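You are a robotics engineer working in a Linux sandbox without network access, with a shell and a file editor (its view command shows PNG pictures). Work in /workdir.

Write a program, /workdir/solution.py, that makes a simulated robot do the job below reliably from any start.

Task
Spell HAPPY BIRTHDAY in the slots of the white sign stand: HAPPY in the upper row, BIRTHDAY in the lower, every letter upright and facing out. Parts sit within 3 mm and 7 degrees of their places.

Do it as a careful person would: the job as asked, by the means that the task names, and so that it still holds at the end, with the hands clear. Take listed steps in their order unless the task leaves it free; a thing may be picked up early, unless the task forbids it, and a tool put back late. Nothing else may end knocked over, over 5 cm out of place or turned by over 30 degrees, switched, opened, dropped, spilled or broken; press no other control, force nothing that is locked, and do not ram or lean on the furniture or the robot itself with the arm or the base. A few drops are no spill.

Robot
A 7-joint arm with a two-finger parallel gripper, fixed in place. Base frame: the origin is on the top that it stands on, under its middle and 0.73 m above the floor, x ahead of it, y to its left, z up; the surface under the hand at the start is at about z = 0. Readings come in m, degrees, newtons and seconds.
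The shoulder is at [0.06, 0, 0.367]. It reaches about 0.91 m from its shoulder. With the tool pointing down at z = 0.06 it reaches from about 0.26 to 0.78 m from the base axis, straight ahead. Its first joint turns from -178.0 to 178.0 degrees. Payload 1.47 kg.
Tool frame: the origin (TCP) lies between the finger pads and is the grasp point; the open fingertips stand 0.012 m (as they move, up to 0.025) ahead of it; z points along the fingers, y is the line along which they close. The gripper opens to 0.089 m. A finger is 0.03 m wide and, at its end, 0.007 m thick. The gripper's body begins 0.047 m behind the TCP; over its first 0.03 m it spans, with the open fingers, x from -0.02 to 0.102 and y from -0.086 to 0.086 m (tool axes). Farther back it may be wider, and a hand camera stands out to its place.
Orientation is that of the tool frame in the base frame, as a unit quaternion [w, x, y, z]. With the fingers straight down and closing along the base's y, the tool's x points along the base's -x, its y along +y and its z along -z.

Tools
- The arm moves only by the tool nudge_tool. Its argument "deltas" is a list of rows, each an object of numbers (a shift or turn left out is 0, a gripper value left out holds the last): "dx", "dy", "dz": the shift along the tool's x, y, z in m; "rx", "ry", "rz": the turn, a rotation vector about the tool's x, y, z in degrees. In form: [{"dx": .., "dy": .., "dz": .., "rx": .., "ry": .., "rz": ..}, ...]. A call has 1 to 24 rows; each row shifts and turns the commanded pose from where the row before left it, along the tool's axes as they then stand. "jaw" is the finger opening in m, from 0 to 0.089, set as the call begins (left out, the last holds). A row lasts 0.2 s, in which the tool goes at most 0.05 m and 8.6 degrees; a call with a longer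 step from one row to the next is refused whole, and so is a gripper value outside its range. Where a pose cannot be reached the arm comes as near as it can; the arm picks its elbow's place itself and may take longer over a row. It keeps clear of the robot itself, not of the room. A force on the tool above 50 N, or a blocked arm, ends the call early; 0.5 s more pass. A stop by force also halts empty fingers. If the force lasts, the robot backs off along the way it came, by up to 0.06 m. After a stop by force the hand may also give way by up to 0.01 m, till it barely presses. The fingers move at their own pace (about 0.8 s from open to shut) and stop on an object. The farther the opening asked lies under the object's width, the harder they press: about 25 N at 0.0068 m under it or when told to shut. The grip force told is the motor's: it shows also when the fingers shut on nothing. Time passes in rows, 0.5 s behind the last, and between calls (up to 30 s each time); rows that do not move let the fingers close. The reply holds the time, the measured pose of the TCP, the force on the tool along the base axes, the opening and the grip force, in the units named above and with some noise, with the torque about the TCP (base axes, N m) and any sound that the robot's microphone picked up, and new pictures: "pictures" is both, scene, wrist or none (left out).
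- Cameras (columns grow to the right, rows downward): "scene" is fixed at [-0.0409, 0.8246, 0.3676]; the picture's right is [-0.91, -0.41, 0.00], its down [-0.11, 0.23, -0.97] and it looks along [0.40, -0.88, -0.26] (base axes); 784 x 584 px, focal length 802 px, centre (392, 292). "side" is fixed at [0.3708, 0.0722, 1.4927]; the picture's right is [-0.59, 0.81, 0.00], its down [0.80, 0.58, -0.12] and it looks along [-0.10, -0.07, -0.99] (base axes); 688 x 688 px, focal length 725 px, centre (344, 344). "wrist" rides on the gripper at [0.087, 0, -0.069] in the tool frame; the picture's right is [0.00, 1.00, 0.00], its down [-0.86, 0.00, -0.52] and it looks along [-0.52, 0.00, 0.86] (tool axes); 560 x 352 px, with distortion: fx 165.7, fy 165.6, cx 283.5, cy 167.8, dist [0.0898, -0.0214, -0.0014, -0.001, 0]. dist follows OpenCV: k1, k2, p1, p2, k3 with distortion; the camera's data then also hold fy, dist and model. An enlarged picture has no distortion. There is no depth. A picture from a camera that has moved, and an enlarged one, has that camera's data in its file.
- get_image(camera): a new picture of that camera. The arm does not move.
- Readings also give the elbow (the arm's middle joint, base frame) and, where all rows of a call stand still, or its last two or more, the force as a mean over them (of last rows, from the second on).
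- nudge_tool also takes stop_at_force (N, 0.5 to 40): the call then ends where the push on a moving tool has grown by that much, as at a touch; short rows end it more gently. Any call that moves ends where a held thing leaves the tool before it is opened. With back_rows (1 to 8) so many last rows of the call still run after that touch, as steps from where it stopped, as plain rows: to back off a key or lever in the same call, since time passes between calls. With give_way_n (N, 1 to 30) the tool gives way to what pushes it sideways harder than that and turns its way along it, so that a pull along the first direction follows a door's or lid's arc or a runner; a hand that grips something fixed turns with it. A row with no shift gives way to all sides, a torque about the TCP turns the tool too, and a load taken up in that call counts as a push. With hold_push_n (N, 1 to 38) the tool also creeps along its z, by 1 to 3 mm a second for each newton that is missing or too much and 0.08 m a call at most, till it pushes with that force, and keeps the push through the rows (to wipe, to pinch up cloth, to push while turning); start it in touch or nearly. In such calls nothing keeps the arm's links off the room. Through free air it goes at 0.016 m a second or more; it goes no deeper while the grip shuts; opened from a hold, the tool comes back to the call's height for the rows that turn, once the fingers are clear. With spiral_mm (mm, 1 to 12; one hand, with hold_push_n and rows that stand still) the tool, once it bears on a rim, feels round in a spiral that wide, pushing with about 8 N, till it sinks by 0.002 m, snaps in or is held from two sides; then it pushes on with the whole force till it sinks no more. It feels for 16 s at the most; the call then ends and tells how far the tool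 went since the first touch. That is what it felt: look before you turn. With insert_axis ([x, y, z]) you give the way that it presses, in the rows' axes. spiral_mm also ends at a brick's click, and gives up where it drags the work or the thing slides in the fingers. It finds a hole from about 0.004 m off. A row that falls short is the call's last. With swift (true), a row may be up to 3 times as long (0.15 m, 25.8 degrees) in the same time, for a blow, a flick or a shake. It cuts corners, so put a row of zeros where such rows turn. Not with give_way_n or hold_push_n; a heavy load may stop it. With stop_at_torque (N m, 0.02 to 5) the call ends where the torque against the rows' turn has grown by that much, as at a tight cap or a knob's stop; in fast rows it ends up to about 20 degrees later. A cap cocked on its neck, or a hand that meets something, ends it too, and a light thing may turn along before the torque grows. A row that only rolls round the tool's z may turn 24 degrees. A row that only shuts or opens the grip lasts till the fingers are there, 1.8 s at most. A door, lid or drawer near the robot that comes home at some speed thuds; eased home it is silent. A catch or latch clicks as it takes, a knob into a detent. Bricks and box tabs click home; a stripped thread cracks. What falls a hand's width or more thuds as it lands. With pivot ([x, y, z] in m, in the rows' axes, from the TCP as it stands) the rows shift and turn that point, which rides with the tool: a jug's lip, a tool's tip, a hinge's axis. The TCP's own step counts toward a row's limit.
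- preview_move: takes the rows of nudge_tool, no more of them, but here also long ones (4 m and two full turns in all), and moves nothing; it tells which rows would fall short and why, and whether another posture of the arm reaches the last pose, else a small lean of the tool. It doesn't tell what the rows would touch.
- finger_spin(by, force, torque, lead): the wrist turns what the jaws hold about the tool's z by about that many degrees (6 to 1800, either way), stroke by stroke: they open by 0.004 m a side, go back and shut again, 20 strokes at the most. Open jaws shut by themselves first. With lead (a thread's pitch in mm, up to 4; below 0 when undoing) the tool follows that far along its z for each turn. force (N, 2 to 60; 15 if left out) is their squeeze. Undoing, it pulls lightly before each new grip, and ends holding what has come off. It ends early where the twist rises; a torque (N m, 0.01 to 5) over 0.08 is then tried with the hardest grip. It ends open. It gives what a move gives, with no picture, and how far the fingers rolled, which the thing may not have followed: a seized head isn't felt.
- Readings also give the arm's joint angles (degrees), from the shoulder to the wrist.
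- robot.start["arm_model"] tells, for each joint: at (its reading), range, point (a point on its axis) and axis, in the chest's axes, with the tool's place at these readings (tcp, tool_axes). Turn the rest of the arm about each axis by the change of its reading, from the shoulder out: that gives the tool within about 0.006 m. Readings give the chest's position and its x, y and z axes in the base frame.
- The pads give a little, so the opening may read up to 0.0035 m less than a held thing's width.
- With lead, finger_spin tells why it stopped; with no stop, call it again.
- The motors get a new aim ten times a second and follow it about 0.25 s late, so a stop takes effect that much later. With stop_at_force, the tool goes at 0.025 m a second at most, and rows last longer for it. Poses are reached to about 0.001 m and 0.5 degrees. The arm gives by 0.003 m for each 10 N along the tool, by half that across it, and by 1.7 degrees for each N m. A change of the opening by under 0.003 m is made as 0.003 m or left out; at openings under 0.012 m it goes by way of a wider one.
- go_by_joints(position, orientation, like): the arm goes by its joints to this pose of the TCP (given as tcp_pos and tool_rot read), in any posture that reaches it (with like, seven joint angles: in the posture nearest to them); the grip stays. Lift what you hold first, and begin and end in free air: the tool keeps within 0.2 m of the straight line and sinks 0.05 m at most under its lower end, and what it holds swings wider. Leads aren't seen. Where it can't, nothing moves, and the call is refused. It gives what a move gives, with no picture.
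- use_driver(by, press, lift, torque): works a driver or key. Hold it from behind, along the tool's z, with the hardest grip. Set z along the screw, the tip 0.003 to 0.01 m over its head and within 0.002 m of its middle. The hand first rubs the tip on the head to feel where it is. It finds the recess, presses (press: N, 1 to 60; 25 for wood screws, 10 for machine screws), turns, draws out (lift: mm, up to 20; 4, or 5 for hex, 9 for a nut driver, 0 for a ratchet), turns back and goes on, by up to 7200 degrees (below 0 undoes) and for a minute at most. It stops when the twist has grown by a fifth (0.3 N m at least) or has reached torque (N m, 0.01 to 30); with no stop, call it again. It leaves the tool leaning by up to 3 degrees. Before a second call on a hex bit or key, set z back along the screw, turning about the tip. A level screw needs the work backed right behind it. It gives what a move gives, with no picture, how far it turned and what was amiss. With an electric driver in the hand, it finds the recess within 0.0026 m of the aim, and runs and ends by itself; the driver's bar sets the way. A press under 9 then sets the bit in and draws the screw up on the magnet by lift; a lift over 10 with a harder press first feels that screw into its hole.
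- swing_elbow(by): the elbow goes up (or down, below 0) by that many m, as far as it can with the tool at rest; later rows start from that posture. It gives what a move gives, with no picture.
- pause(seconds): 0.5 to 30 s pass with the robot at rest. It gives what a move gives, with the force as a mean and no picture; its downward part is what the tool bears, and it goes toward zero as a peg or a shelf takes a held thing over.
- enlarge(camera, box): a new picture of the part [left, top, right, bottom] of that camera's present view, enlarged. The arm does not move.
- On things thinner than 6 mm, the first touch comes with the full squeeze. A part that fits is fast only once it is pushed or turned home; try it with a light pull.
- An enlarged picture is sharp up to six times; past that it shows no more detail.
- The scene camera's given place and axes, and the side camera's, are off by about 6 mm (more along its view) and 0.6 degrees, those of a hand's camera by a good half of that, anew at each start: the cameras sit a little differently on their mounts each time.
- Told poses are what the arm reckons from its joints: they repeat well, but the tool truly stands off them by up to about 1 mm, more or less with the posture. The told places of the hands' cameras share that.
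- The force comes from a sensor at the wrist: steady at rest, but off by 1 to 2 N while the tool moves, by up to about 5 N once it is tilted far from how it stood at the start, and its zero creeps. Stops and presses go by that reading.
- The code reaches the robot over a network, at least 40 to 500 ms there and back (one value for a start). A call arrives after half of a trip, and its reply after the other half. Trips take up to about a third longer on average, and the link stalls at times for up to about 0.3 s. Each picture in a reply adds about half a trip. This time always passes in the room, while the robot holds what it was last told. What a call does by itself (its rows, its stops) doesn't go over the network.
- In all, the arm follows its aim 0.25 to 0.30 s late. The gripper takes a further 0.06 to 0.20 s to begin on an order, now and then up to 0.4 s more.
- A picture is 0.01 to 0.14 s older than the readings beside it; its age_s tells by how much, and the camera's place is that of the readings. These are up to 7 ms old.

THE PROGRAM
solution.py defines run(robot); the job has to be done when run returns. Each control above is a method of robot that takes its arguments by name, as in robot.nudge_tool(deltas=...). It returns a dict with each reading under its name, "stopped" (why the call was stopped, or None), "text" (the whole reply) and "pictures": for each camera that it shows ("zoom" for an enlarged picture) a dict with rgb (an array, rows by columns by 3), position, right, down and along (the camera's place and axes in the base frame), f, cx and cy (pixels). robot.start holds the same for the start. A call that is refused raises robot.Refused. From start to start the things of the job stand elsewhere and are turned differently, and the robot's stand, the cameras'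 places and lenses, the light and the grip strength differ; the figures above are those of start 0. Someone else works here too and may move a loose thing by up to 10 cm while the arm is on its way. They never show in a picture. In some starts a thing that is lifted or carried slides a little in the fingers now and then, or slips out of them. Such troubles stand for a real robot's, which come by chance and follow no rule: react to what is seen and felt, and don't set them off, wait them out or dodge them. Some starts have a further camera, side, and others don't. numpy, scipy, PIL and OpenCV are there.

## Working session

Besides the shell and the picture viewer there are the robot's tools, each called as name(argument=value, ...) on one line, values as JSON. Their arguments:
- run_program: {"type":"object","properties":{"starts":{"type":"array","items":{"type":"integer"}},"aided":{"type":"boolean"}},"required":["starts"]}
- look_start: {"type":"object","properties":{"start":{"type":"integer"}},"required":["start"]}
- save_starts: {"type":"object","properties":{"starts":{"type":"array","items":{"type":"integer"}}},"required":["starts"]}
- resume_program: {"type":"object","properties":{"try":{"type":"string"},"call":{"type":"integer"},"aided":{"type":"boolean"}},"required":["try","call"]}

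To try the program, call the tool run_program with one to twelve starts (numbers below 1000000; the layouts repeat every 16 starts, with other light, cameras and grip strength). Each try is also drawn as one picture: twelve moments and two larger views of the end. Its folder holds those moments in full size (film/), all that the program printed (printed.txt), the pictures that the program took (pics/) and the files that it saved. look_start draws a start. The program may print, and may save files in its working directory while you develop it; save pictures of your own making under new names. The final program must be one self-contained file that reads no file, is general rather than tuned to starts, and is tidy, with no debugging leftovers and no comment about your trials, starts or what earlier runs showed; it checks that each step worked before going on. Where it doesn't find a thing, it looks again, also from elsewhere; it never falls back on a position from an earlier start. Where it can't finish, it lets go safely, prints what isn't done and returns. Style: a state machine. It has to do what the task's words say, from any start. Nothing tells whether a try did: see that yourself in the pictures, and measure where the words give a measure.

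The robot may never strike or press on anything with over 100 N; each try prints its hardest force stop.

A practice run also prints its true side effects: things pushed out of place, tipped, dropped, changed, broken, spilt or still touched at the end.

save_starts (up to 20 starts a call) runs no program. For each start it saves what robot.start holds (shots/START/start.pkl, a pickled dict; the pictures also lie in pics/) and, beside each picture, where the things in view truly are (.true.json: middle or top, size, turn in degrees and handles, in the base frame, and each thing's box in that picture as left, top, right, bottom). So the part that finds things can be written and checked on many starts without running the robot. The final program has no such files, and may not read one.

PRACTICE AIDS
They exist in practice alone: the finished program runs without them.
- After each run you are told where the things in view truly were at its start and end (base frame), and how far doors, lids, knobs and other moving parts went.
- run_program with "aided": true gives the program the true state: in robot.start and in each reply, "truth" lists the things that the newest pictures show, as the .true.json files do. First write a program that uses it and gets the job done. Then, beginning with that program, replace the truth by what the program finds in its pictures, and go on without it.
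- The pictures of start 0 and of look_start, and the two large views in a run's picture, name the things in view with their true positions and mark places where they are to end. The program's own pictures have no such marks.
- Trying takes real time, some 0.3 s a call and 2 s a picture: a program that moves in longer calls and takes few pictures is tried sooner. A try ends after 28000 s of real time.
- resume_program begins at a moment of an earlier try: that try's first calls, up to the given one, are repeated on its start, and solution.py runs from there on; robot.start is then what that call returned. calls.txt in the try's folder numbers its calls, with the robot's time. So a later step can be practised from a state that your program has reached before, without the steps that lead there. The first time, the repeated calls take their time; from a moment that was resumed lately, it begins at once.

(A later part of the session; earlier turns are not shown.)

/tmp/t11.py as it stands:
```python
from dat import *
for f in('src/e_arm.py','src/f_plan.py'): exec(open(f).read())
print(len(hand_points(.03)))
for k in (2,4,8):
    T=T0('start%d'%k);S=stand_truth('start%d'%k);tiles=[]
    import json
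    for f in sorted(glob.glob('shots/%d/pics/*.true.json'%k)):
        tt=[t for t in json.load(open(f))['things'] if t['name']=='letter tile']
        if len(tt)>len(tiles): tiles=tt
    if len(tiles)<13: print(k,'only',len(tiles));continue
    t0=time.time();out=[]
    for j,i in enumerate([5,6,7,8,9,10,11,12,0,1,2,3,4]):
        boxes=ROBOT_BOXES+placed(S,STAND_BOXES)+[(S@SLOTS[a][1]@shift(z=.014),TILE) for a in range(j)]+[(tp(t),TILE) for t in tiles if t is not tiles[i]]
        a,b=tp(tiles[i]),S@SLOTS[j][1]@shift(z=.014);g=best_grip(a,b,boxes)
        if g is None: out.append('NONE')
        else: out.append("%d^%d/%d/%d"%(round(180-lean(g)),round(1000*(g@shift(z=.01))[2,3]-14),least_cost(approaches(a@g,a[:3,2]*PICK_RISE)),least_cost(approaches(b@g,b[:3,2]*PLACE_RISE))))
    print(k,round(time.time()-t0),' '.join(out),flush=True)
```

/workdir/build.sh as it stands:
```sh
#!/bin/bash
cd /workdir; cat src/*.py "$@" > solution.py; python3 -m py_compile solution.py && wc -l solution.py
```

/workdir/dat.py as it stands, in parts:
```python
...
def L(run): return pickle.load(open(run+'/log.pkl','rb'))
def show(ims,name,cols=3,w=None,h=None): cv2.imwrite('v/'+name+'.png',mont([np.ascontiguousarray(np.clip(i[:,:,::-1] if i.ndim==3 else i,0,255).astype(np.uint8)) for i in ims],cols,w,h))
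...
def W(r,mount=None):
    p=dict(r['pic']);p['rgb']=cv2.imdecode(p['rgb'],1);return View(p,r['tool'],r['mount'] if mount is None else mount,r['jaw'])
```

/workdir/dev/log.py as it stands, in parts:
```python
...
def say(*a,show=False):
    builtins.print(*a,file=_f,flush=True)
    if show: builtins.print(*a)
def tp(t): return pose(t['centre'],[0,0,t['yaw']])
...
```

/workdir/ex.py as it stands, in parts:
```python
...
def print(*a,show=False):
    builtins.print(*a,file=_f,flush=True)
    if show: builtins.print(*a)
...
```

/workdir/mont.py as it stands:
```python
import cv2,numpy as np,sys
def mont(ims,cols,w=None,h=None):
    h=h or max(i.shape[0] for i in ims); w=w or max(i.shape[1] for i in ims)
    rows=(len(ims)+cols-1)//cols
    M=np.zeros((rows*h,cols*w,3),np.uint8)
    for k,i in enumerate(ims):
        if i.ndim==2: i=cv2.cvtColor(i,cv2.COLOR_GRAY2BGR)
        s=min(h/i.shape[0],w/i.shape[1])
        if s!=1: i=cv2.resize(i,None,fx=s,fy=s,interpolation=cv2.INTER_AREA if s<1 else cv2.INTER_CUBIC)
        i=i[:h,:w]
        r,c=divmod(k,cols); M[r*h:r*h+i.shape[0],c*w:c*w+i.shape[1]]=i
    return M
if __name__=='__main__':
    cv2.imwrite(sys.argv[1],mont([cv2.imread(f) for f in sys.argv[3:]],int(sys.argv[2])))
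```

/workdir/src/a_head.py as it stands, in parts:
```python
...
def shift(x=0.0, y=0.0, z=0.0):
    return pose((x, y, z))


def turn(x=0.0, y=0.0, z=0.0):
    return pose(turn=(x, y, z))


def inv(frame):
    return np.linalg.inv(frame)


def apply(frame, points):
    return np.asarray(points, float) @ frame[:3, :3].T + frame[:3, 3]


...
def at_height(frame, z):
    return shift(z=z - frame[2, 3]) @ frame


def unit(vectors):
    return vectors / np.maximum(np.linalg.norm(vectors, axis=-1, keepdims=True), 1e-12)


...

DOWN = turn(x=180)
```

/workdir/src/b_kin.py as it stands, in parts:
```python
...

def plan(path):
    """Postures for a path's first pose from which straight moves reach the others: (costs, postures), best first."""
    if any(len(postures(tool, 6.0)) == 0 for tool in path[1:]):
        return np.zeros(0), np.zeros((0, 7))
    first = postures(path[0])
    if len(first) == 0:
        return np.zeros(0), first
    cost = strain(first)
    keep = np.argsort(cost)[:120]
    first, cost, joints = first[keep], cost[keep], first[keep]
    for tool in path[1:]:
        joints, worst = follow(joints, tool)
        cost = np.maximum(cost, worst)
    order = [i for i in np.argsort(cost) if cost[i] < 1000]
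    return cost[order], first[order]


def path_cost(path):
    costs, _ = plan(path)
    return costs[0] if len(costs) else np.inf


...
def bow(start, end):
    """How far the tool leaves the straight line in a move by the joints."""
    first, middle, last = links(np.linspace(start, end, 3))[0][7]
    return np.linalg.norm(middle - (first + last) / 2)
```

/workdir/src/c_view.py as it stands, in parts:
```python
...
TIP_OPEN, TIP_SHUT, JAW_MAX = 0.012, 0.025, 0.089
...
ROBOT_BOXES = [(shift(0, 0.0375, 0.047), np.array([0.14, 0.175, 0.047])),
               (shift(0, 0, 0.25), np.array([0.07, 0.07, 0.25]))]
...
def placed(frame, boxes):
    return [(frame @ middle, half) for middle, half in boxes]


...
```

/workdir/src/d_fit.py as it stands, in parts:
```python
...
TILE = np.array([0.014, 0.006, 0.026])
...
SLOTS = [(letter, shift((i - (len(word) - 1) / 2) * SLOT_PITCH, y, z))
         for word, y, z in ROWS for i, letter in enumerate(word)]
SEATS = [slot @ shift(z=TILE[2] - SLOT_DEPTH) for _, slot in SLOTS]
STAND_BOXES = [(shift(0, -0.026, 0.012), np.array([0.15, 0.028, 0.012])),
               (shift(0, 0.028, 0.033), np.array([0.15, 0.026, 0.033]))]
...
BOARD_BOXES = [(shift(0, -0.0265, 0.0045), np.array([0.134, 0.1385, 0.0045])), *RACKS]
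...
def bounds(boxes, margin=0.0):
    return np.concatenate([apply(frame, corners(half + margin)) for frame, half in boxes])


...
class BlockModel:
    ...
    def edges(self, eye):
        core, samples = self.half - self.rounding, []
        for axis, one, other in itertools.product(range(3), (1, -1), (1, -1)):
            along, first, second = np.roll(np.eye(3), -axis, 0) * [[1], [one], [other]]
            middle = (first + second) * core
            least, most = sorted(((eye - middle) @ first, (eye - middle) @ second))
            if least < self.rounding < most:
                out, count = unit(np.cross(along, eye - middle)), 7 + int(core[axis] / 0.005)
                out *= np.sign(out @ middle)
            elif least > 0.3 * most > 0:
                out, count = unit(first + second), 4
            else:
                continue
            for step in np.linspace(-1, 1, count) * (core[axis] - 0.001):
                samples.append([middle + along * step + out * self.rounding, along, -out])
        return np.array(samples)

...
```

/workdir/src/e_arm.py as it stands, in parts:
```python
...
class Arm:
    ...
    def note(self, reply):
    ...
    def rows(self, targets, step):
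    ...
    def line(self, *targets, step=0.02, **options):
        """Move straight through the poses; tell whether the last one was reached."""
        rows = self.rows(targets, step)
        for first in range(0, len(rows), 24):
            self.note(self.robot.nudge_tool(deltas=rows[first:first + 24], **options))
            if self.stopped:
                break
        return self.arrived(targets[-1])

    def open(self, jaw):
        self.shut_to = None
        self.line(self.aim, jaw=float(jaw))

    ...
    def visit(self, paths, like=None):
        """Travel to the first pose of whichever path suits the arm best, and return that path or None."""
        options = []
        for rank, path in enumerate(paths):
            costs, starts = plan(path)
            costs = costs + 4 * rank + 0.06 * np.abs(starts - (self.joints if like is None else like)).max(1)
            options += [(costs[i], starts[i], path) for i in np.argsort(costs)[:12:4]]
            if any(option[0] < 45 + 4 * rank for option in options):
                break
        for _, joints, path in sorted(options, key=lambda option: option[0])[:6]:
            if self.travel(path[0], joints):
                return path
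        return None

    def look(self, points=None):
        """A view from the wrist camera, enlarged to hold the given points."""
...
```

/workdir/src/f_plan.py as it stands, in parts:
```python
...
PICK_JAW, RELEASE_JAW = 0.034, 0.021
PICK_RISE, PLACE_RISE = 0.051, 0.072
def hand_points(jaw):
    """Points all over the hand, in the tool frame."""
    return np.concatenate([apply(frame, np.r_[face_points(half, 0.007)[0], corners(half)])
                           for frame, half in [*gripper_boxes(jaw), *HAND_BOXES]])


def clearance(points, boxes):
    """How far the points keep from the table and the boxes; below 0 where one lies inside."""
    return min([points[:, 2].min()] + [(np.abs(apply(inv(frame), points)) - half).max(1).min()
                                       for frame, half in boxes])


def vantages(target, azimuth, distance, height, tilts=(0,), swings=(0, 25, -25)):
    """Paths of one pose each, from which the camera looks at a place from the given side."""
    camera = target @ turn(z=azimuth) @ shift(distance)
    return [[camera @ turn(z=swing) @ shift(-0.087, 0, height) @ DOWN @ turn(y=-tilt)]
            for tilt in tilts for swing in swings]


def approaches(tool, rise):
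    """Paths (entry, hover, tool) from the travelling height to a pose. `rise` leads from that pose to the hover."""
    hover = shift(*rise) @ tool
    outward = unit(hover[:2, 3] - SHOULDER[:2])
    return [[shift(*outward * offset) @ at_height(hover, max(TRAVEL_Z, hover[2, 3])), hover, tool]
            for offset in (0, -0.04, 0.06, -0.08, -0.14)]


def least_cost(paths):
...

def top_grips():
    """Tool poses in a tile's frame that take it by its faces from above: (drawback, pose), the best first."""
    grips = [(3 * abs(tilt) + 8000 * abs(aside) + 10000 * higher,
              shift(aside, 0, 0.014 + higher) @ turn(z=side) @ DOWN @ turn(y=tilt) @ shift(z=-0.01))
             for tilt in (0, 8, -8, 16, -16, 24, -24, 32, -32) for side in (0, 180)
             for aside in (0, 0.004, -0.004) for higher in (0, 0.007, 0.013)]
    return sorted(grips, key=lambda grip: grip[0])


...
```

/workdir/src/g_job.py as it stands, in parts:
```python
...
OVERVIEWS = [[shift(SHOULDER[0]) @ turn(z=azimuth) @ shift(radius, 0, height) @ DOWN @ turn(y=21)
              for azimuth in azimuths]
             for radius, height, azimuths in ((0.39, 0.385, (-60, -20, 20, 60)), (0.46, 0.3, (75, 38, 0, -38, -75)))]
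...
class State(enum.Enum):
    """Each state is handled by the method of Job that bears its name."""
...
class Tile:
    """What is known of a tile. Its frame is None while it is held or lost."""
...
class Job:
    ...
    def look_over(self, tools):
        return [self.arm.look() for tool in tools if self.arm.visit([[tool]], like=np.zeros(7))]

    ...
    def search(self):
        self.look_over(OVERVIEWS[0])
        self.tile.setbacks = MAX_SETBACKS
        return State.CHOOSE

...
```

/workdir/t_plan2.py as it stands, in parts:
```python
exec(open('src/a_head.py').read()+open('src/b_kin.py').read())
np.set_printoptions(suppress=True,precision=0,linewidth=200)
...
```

```bash
cd /workdir && python3 - <<'EOF'
s=open('src/f_plan.py').read()
a=s.index('def top_grips')
s=s[:a]+'''def top_grips(tilt, side):
    """Tool poses in a tile's frame that take it by its faces from above, each with its drawback."""
    return [(3 * abs(tilt) + 5000 * abs(aside) + 6000 * higher,
             shift(aside, 0, 0.014 + higher) @ turn(z=side) @ DOWN @ turn(y=tilt) @ shift(z=-0.01))
            for aside in (0, 0.004, -0.004) for higher in (0, 0.007, 0.013)]


def tightness(gap):
    """The drawback of passing things at this distance."""
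    return np.inf if gap < 0.002 else 15000 * max(0.0055 - gap, 0)


def best_grip(start, end, boxes):
    """The top grip that suits best for taking a tile from one pose to another among the boxes, or None."""
    picking, holding = hand_points(PICK_JAW), hand_points(2 * TILE[1])
    best, lowest = None, 700
    for tilt, side in itertools.product((0, 8, -8, 16, -16, 24, -24, 32, -32), (0, 180)):
        if 3 * abs(tilt) + 30 > lowest:
            break
        cost, grip = min(((drawback + tightness(min(clearance(apply(start @ grip, picking), boxes),
                                                    clearance(apply(end @ grip, holding), boxes))), grip)
                          for drawback, grip in top_grips(tilt, side)), key=first)
        for frame, rise in ((start, PICK_RISE), (end, PLACE_RISE)):
            if cost < lowest:
                cost += least_cost(approaches(frame @ grip, frame[:3, 2] * rise))
        if cost < lowest:
            best, lowest = grip, cost
    return best
'''
s=s.replace('''    return min([points[:, 2].min()] + [(np.abs(apply(inv(frame), points)) - half).max(1).min()
                                       for frame, half in boxes])''','''    low, high = points.min(0) - 0.02, points.max(0) + 0.02
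    least = min(points[:, 2].min(), 0.02)
    for frame, half in boxes:
        reach = np.abs(frame[:3, :3]) @ half
        if (frame[:3, 3] + reach > low).all() and (frame[:3, 3] - reach < high).all():
            least = min(least, (np.abs((points - frame[:3, 3]) @ frame[:3, :3]) - half).max(1).min())
    return least''').replace('"""How far the points keep from the table and the boxes; below 0 where one lies inside."""','"""How far the points keep from the table and the boxes, up to 0.02; below 0 where one lies inside."""')
open('src/f_plan.py','w').write(s)
s=open('src/a_head.py').read()
s=s.replace('''DOWN = turn''','''def first(entry):
    return entry[0]


DOWN = turn''')
open('src/a_head.py','w').write(s)
s=open('src/e_arm.py').read()
s=s.replace("for first in range(0, len(rows), 24):\n            self.note(self.robot.nudge_tool(deltas=rows[first:first + 24]","for done in range(0, len(rows), 24):\n            self.note(self.robot.nudge_tool(deltas=rows[done:done + 24]").replace("key=lambda option: option[0]","key=first")
open('src/e_arm.py','w').write(s)
s=open('src/b_kin.py').read()
a=s.index('def plan(');b=s.index('def path_cost')
s=s[:a]+s[a:b].replace('first = ','starts = ').replace('(first)','(starts)').replace(', first\n',', starts\n').replace('first, cost, joints = first[keep], cost[keep], first[keep]','starts, cost, joints = starts[keep], cost[keep], starts[keep]').replace('first[order]','starts[order]')+s[b:]
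s=s.replace("first, middle, last = links","one, middle, other = links").replace("(first + last) / 2","(one + other) / 2")
open('src/b_kin.py','w').write(s)
s=open('src/d_fit.py').read()
s=s.replace("along, first, second =","along, front, side =").replace("(first + second) * core","(front + side) * core").replace("(eye - middle) @ first, (eye - middle) @ second","(eye - middle) @ front, (eye - middle) @ side").replace("unit(first + second)","unit(front + side)")
open('src/d_fit.py','w').write(s)
EOF
grep -n "first" src/*.py | grep -v '"""' | cut -c1-140; sed -i 's/for k in (2,4,8)/for k in (4,8,10,11)/' /tmp/t11.py && python3 - < /tmp/t11.py
cat > dev/drops.py <<'EOF'

dice=np.random.default_rng(1)
def _carry(s):
    arm=s.arm;tile=s.tile;seat=s.stand@SEATS[tile.place];a=arm.tool[:3,3];G['state']='dropping'
    for _ in range(20):
        u=dice.choice([0.05,0.3,0.6,0.9,1.0]);P=shift(*((seat[:2,3]-a[:2])*u+dice.normal(0,.015,2)))@arm.tool
        if arm.visit([[P@turn(z=d)] for d in dice.permutation([0,30,-30,60,-60])]): break
    v=dice.normal(0,.03,2);arm.shut_to=None;arm.line(shift(*v)@arm.aim@turn(*dice.normal(0,4,3)),step=.012,jaw=.02);arm.open(JAW_MAX)
    G['state']='overview';s.look_over(OVERVIEWS[0]);T=[t for r in LOG[-4:] for t in r['truth'] if t['name']=='letter tile']
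    new=[t for t in T if not any(u.frame is not None and np.linalg.norm(u.frame[:3,3]-t['centre'])<.008 for u in s.tiles)]
    tile.setbacks=99
    if not new: say('unseen',tile.place,show=True);return State.CHOOSE
    t=min(new,key=lambda t:np.linalg.norm(t['centre']-arm.tool[:3,3]) if 0 else np.linalg.norm(t['centre'][:2]-P[:2,3]));say('fell',tile.place,t['centre'],t['tilt'],t['foot_top_z'],len(new))
    c=shift(*(t['centre'][:2]+dice.normal(0,.004,2)));G['state']='close';az=np.degrees(np.arctan2(c[1,3],c[0,3]-.06))
    for k in(45,135,225,315):
        if arm.visit([*vantages(c,az+k,.13,.17,(10,),(0,30,-30)),*vantages(c,az+k,.07,.17)]): arm.look(bounds([(c@shift(z=.03),np.array([.05,.05,.03]))]))
    for u in new: s.tiles.append(Tile(tp(u)))
    return State.CHOOSE
Job.carry=_carry
Job.inspect=lambda s:State.FINISH
_pick=Job.pick
def _p(s):
    try: return _pick(s)
    except Setback:
        s.arm.open(.04);s.arm.line(at_height(s.arm.tool,.19));s.tile.setbacks=99;return State.CHOOSE
Job.pick=_p
def _s(s): s.tile.setbacks=99;return State.CHOOSE
Job.search=_s
EOF
./build.sh dev/log.py dev/drops.py
```

```text
src/a_head.py:80:def first(entry):
src/e_arm.py:112:        for _, joints, path in sorted(options, key=first)[:6]:
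src/f_plan.py:75:                          for drawback, grip in top_grips(tilt, side)), key=first)
2400
4 16 8^0/7/66 0^13/8/86 0^13/6/83 16^0/14/32 0^0/6/71 0^0/3/29 0^0/3/7 0^0/5/6 8^0/4/40 0^0/71/40 0^0/5/26 0^0/3/7 0^0/4/6
8 5 0^0/5/21 0^0/4/14 0^0/2/8 8^0/9/9 0^0/3/7 8^0/17/11 8^13/36/12 0^13/15/84 0^0/12/4 0^0/3/5 16^0/7/16 0^0/5/6 0^0/12/7
10 3 32^7/16/41 0^0/9/6 0^0/5/6 0^0/8/5 0^0/5/4 8^0/53/11 0^0/3/4 0^0/5/3 0^0/2/7 0^0/7/6 0^0/5/5 0^0/3/4 0^0/3/4
11 4 0^0/5/4 0^0/6/5 0^0/3/5 0^0/8/6 0^0/3/7 0^13/5/8 0^13/7/51 0^13/3/84 0^0/8/4 0^0/3/5 16^0/7/10 0^0/5/6 0^0/8/7
1279 solution.py
```

run_program(starts=[9,12,14], aided=true)

```text
start 9: the program ran to its end; ended at 726 s after 404 calls; force stops 0; side effects: none; picture: runs/020_start9/film.png
truly, at the start (base frame, m): sign stand middle [0.378, -0.25, 0.033], turned 9.0 degrees; letter tile middle [0.265, -0.511, 0.035], turned -90.0 degrees; letter tile middle [0.301, 0.058, 0.035], turned -93.0 degrees; letter tile middle [0.421, 0.238, 0.035], turned 87.0 degrees; letter tile middle [0.375, -0.449, 0.035], turned -90.0 degrees; letter tile middle [0.265, -0.387, 0.035], turned -90.0 degrees; letter tile middle [0.375, -0.573, 0.035], turned -90.0 degrees; letter tile middle [0.308, 0.182, 0.035], turned -93.0 degrees; letter tile middle [0.414, 0.114, 0.035], turned -93.0 degrees; letter tile middle [0.311, 0.244, 0.035], turned 87.0 degrees; letter tile middle [0.411, 0.052, 0.035], turned -93.0 degrees; letter tile middle [0.375, -0.511, 0.035], turned -90.0 degrees; letter tile middle [0.265, -0.573, 0.035], turned -90.0 degrees; letter tile middle [0.417, 0.176, 0.035], turned -93.0 degrees; favour jar lid middle [0.565, -0.1, 0.081], turned 90.0 degrees; kraft party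 bag middle [0.566, 0.059, 0.059]
truly, at the end (base frame, m): sign stand middle [0.378, -0.25, 0.033], turned 9.0 degrees; letter tile middle [0.272, -0.526, 0.025], turned -91.0 degrees; letter tile middle [0.264, -0.019, 0.006], turned -113.0 degrees; letter tile middle [0.416, 0.055, 0.025], turned -163.0 degrees; letter tile middle [0.393, -0.333, 0.016], turned -160.0 degrees; letter tile middle [0.37, -0.278, 0.05], turned -124.0 degrees; letter tile middle [0.321, -0.535, 0.023], turned 165.0 degrees; letter tile middle [0.279, -0.073, 0.006], turned 3.0 degrees; letter tile middle [0.301, -0.069, 0.015], turned 142.0 degrees; letter tile middle [0.336, 0.004, 0.013], turned -15.0 degrees; letter tile middle [0.492, 0.042, 0.015], turned -69.0 degrees; letter tile middle [0.364, -0.497, 0.045], turned -122.0 degrees; letter tile middle [0.326, -0.249, 0.092], turned -28.0 degrees; letter tile middle [0.543, -0.361, 0.014], turned -65.0 degrees; spare letter middle [0.375, -0.387, 0.035], turned -90.0 degrees; spare letter middle [0.265, -0.449, 0.035], turned -90.0 degrees
end 404 725.2 0 [99, 99, 99, 99, 99, 99, 99, 99, 99, 99, 99, 99, 99]

start 12: the program ran to its end; ended at 768 s after 456 calls; force stops 0; side effects: none; picture: runs/020_start12/film.png
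truly, at the start (base frame, m): sign stand middle [0.272, -0.223, 0.033], turned -95.0 degrees; letter tile middle [0.222, -0.568, 0.035], turned -91.0 degrees; letter tile middle [0.245, -0.006, 0.035], turned -89.0 degrees; letter tile middle [0.351, 0.182, 0.035], turned 91.0 degrees; letter tile middle [0.333, -0.507, 0.035], turned -91.0 degrees; letter tile middle [0.224, -0.444, 0.035], turned -91.0 degrees; letter tile middle [0.331, -0.631, 0.035], turned -91.0 degrees; letter tile middle [0.243, 0.118, 0.035], turned -89.0 degrees; letter tile middle [0.354, 0.058, 0.035], turned -89.0 degrees; letter tile middle [0.242, 0.18, 0.035], turned 91.0 degrees; letter tile middle [0.355, -0.004, 0.035], turned -89.0 degrees; letter tile middle [0.332, -0.569, 0.035], turned -91.0 degrees; letter tile middle [0.221, -0.63, 0.035], turned -91.0 degrees; letter tile middle [0.353, 0.12, 0.035], turned -89.0 degrees; favour jar lid middle [0.515, -0.15, 0.081], turned 90.0 degrees; spare letter middle [0.334, -0.445, 0.035], turned -91.0 degrees
truly, at the end (base frame, m): sign stand middle [0.272, -0.223, 0.033], turned -95.0 degrees; letter tile middle [0.243, -0.399, 0.017], turned 20.0 degrees; letter tile middle [0.271, -0.112, 0.038], turned 175.0 degrees; letter tile middle [0.461, -0.11, 0.006], turned -175.0 degrees; letter tile middle [0.343, -0.214, 0.006], turned -5.0 degrees; letter tile middle [0.226, -0.455, 0.045], turned -152.0 degrees; letter tile middle [0.27, -0.312, 0.072], turned -96.0 degrees; letter tile middle [0.137, -0.078, 0.006], turned -81.0 degrees; letter tile middle [0.297, -0.044, 0.015], turned -9.0 degrees; letter tile middle [0.165, -0.102, 0.012], turned 95.0 degrees; letter tile middle [0.247, -0.121, 0.03], turned 170.0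 degrees; letter tile middle [0.282, -0.521, 0.015], turned -28.0 degrees; letter tile middle [0.221, -0.63, 0.035], turned -91.0 degrees; letter tile middle [0.238, -0.049, 0.016], turned 67.0 degrees; spare letter middle [0.244, 0.056, 0.035], turned -89.0 degrees; left letter board middle [0.323, 0.088, 0.01], turned -89.0 degrees
  !! 272 pick 6 Setback the tile cannot be reached [ 0.26 -0.56  0.17]
end 456 767.8 0 [99, 99, 99, 99, 99, 99, 99, 99, 99, 99, 99, 99, 99]

start 14: the program ran to its end; ended at 624 s after 350 calls; force stops 0; side effects: none; picture: runs/020_start14/film.png
truly, at the start (base frame, m): sign stand middle [0.285, -0.222, 0.033], turned 21.0 degrees; letter tile middle [0.301, -0.567, 0.035], turned -100.0 degrees; letter tile middle [0.279, -0.015, 0.035], turned -89.0 degrees; letter tile middle [0.386, 0.173, 0.035], turned 91.0 degrees; letter tile middle [0.42, -0.526, 0.035], turned -100.0 degrees; letter tile middle [0.323, -0.445, 0.035], turned -100.0 degrees; letter tile middle [0.398, -0.648, 0.035], turned -100.0 degrees; letter tile middle [0.277, 0.109, 0.035], turned -89.0 degrees; letter tile middle [0.388, 0.049, 0.035], turned -89.0 degrees; letter tile middle [0.276, 0.171, 0.035], turned 91.0 degrees; letter tile middle [0.389, -0.013, 0.035], turned -89.0 degrees; letter tile middle [0.409, -0.587, 0.035], turned -100.0 degrees; letter tile middle [0.29, -0.628, 0.035], turned -100.0 degrees; letter tile middle [0.387, 0.111, 0.035], turned -89.0 degrees; spare letter middle [0.312, -0.506, 0.035], turned -100.0 degrees; spare letter middle [0.431, -0.465, 0.035], turned -100.0 degrees
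truly, at the end (base frame, m): sign stand middle [0.285, -0.222, 0.033], turned 21.0 degrees; letter tile middle [0.39, -0.38, 0.006], turned -150.0 degrees; letter tile middle [0.285, -0.014, 0.035], turned -89.0 degrees; letter tile middle [0.411, -0.006, 0.032], turned -179.0 degrees; letter tile middle [0.42, -0.526, 0.035], turned -100.0 degrees; letter tile middle [0.328, -0.455, 0.038], turned -108.0 degrees; letter tile middle [0.282, -0.355, 0.006], turned 141.0 degrees; letter tile middle [0.175, -0.177, 0.014], turned -138.0 degrees; letter tile middle [0.183, -0.31, 0.038], turned -67.0 degrees; letter tile middle [0.283, -0.204, 0.092], turned 120.0 degrees; letter tile middle [0.145, -0.129, 0.006], turned -15.0 degrees; letter tile middle [0.149, -0.389, 0.006], turned -81.0 degrees; letter tile middle [0.384, -0.495, 0.015], turned -173.0 degrees; letter tile middle [0.341, 0.066, 0.015], turned 115.0 degrees; spare letter middle [0.278, 0.047, 0.035], turned -89.0 degrees; left letter board middle [0.358, 0.08, 0.01], turned -89.0 degrees
  !! 293 pick 9 Setback the tile was not gripped [ 0.28 -0.01  0.09]
  !! 295 pick 10 Setback the tile cannot be reached [ 0.27 -0.01  0.19]
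end 350 623.5 0 [99, 99, 99, 99, 99, 99, 99, 99, 99, 99, 99, 99, 99]
```

```bash
cd /workdir; cat >> dat.py <<'EOF'
def falls(runs=None):
    out=[]
    for run in runs or sorted(glob.glob('runs/020_*')):
        log=L(run);ref=log[:4];txt=[l for l in open(run+'/log.txt') if l.startswith('fell')]
        for l in txt:
            import re
            place=int(l.split()[1]);c=np.array(eval(re.search(r'\[.*?\]',l)[0]));ov=[r for r in log if r['tag']=='overview' and r['place']==place];cl=[r for r in log if r['tag']=='close' and r['place']==place]
            t=min([t for r in cl+ov for t in r['truth'] if 'letter' in t['name']],key=lambda t:np.linalg.norm(t['centre']-c))
            out.append(dict(run=run,place=place,truth=t,over=ov,close=cl,ref=ref,first=log[:4],tile=[x for x in ov[0]['tiles'] if x['place']==place][0]));ref=ov
    return out
def things_of(r): return [*ROBOT_BOXES,*placed(r['stand'],STAND_BOXES),*(b for B in r['boards'] for b in placed(B,BOARD_BOXES)),*((t['frame'],TILE) for t in r['tiles'] if t['frame'] is not None and (t['place'] is not None or len(t['palette'])))]
EOF
python3 - <<'EOF'
from dat import *
F=falls();ims=[]
for i,f in enumerate(F):
    im=W(f['close'][0]).image[:,105:455].copy();cv2.putText(im,'%d %s t%d n%d'%(i,SLOTS[f['place']][0],f['truth']['tilt'],len(f['close'])),(5,35),0,1.1,(255,255,255),2);ims.append(im)
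show(ims,'a',9,w=175,h=175)
EOF
```

```text
(no output)
```

View /workdir/v/a.png

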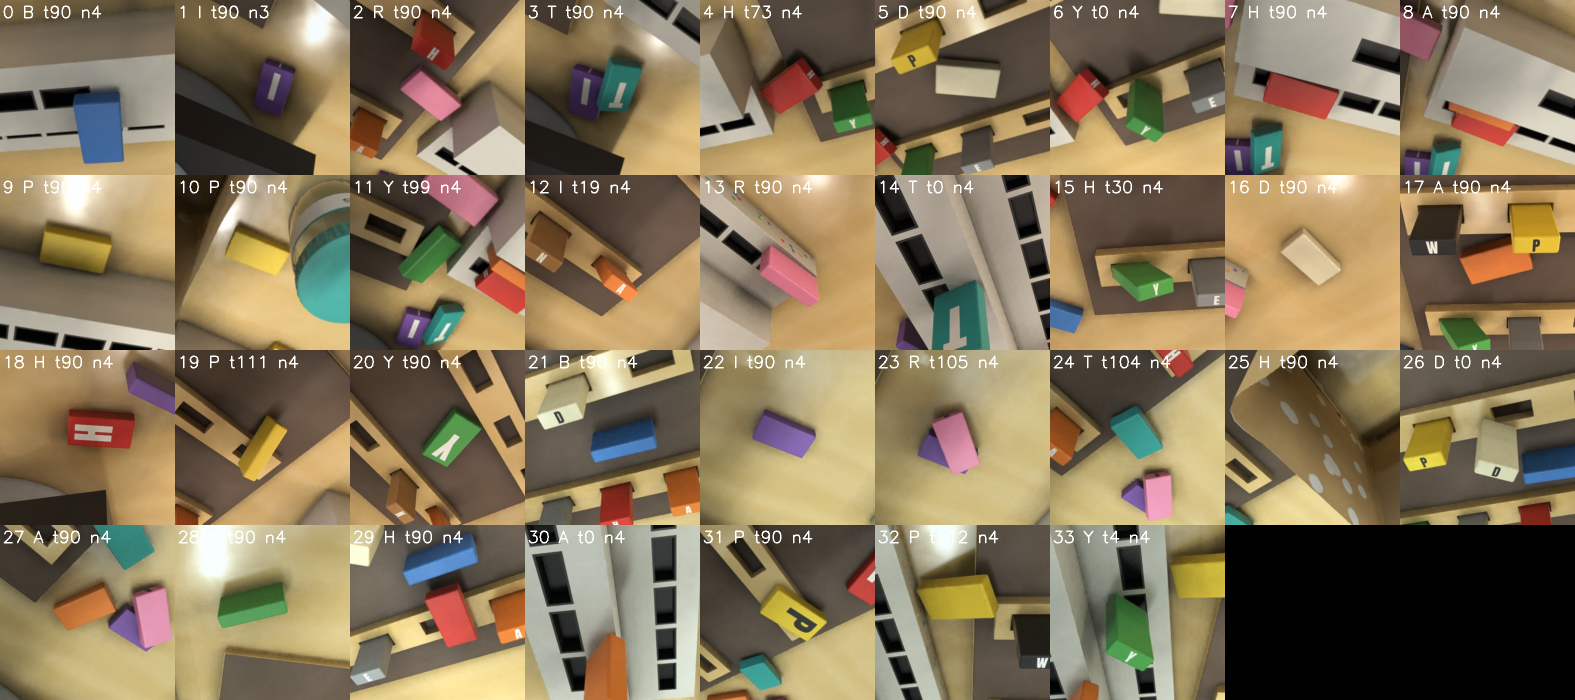

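```bash
cd /workdir && cat > /tmp/t17.py <<'EOF'
from dat import *
F=falls();ims=[]
def ang(c,p): return np.degrees(np.arccos(np.clip(unit(c+12)@unit(p+12),-1,1)))
for i in(5,16,26,9,10,19,31,32,17,27,2,13,22,0):
    f=F[i];pal=f['tile']['palette'];print(i,np.array(pal).round().tolist(),end=' ')
    v=W(f['close'][1]);im=v.image[::2,105:455:2];a=np.min([ang(im,p) for p in pal],0)
    ims+=[im,np.repeat(np.clip(255-a*20,0,255)[...,None],3,2)]
show(ims,'a',8)
EOF
python3 - < /tmp/t17.py
```

```text
5 [[125.0, 106.0, 76.0], [138.0, 118.0, 82.0], [97.0, 87.0, 66.0]] 16 [[147.0, 126.0, 95.0], [149.0, 126.0, 90.0], [174.0, 152.0, 113.0]] 26 [[125.0, 112.0, 80.0], [132.0, 119.0, 86.0], [136.0, 130.0, 101.0]] 9 [[122.0, 93.0, 21.0], [137.0, 103.0, 23.0], [101.0, 79.0, 19.0]] 10 [[124.0, 93.0, 19.0], [140.0, 106.0, 23.0], [112.0, 91.0, 25.0]] 19 [[125.0, 91.0, 19.0], [126.0, 91.0, 19.0], [136.0, 103.0, 25.0]] 31 [[130.0, 106.0, 25.0], [142.0, 116.0, 28.0], [138.0, 117.0, 31.0]] 32 [[124.0, 100.0, 24.0], [135.0, 108.0, 25.0], [139.0, 118.0, 30.0]] 17 [[179.0, 86.0, 32.0], [154.0, 74.0, 25.0], [179.0, 86.0, 32.0]] 27 [[143.0, 75.0, 28.0], [159.0, 83.0, 32.0], [134.0, 70.0, 25.0]] 2 [[126.0, 67.0, 69.0], [117.0, 59.0, 61.0], [117.0, 60.0, 65.0]] 13 [[123.0, 64.0, 64.0], [123.0, 62.0, 64.0], [146.0, 73.0, 76.0]] 22 [[68.0, 47.0, 83.0], [76.0, 53.0, 93.0], [64.0, 45.0, 71.0]] 0 [[36.0, 51.0, 73.0], [46.0, 70.0, 95.0], [133.0, 124.0, 104.0]] 
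```

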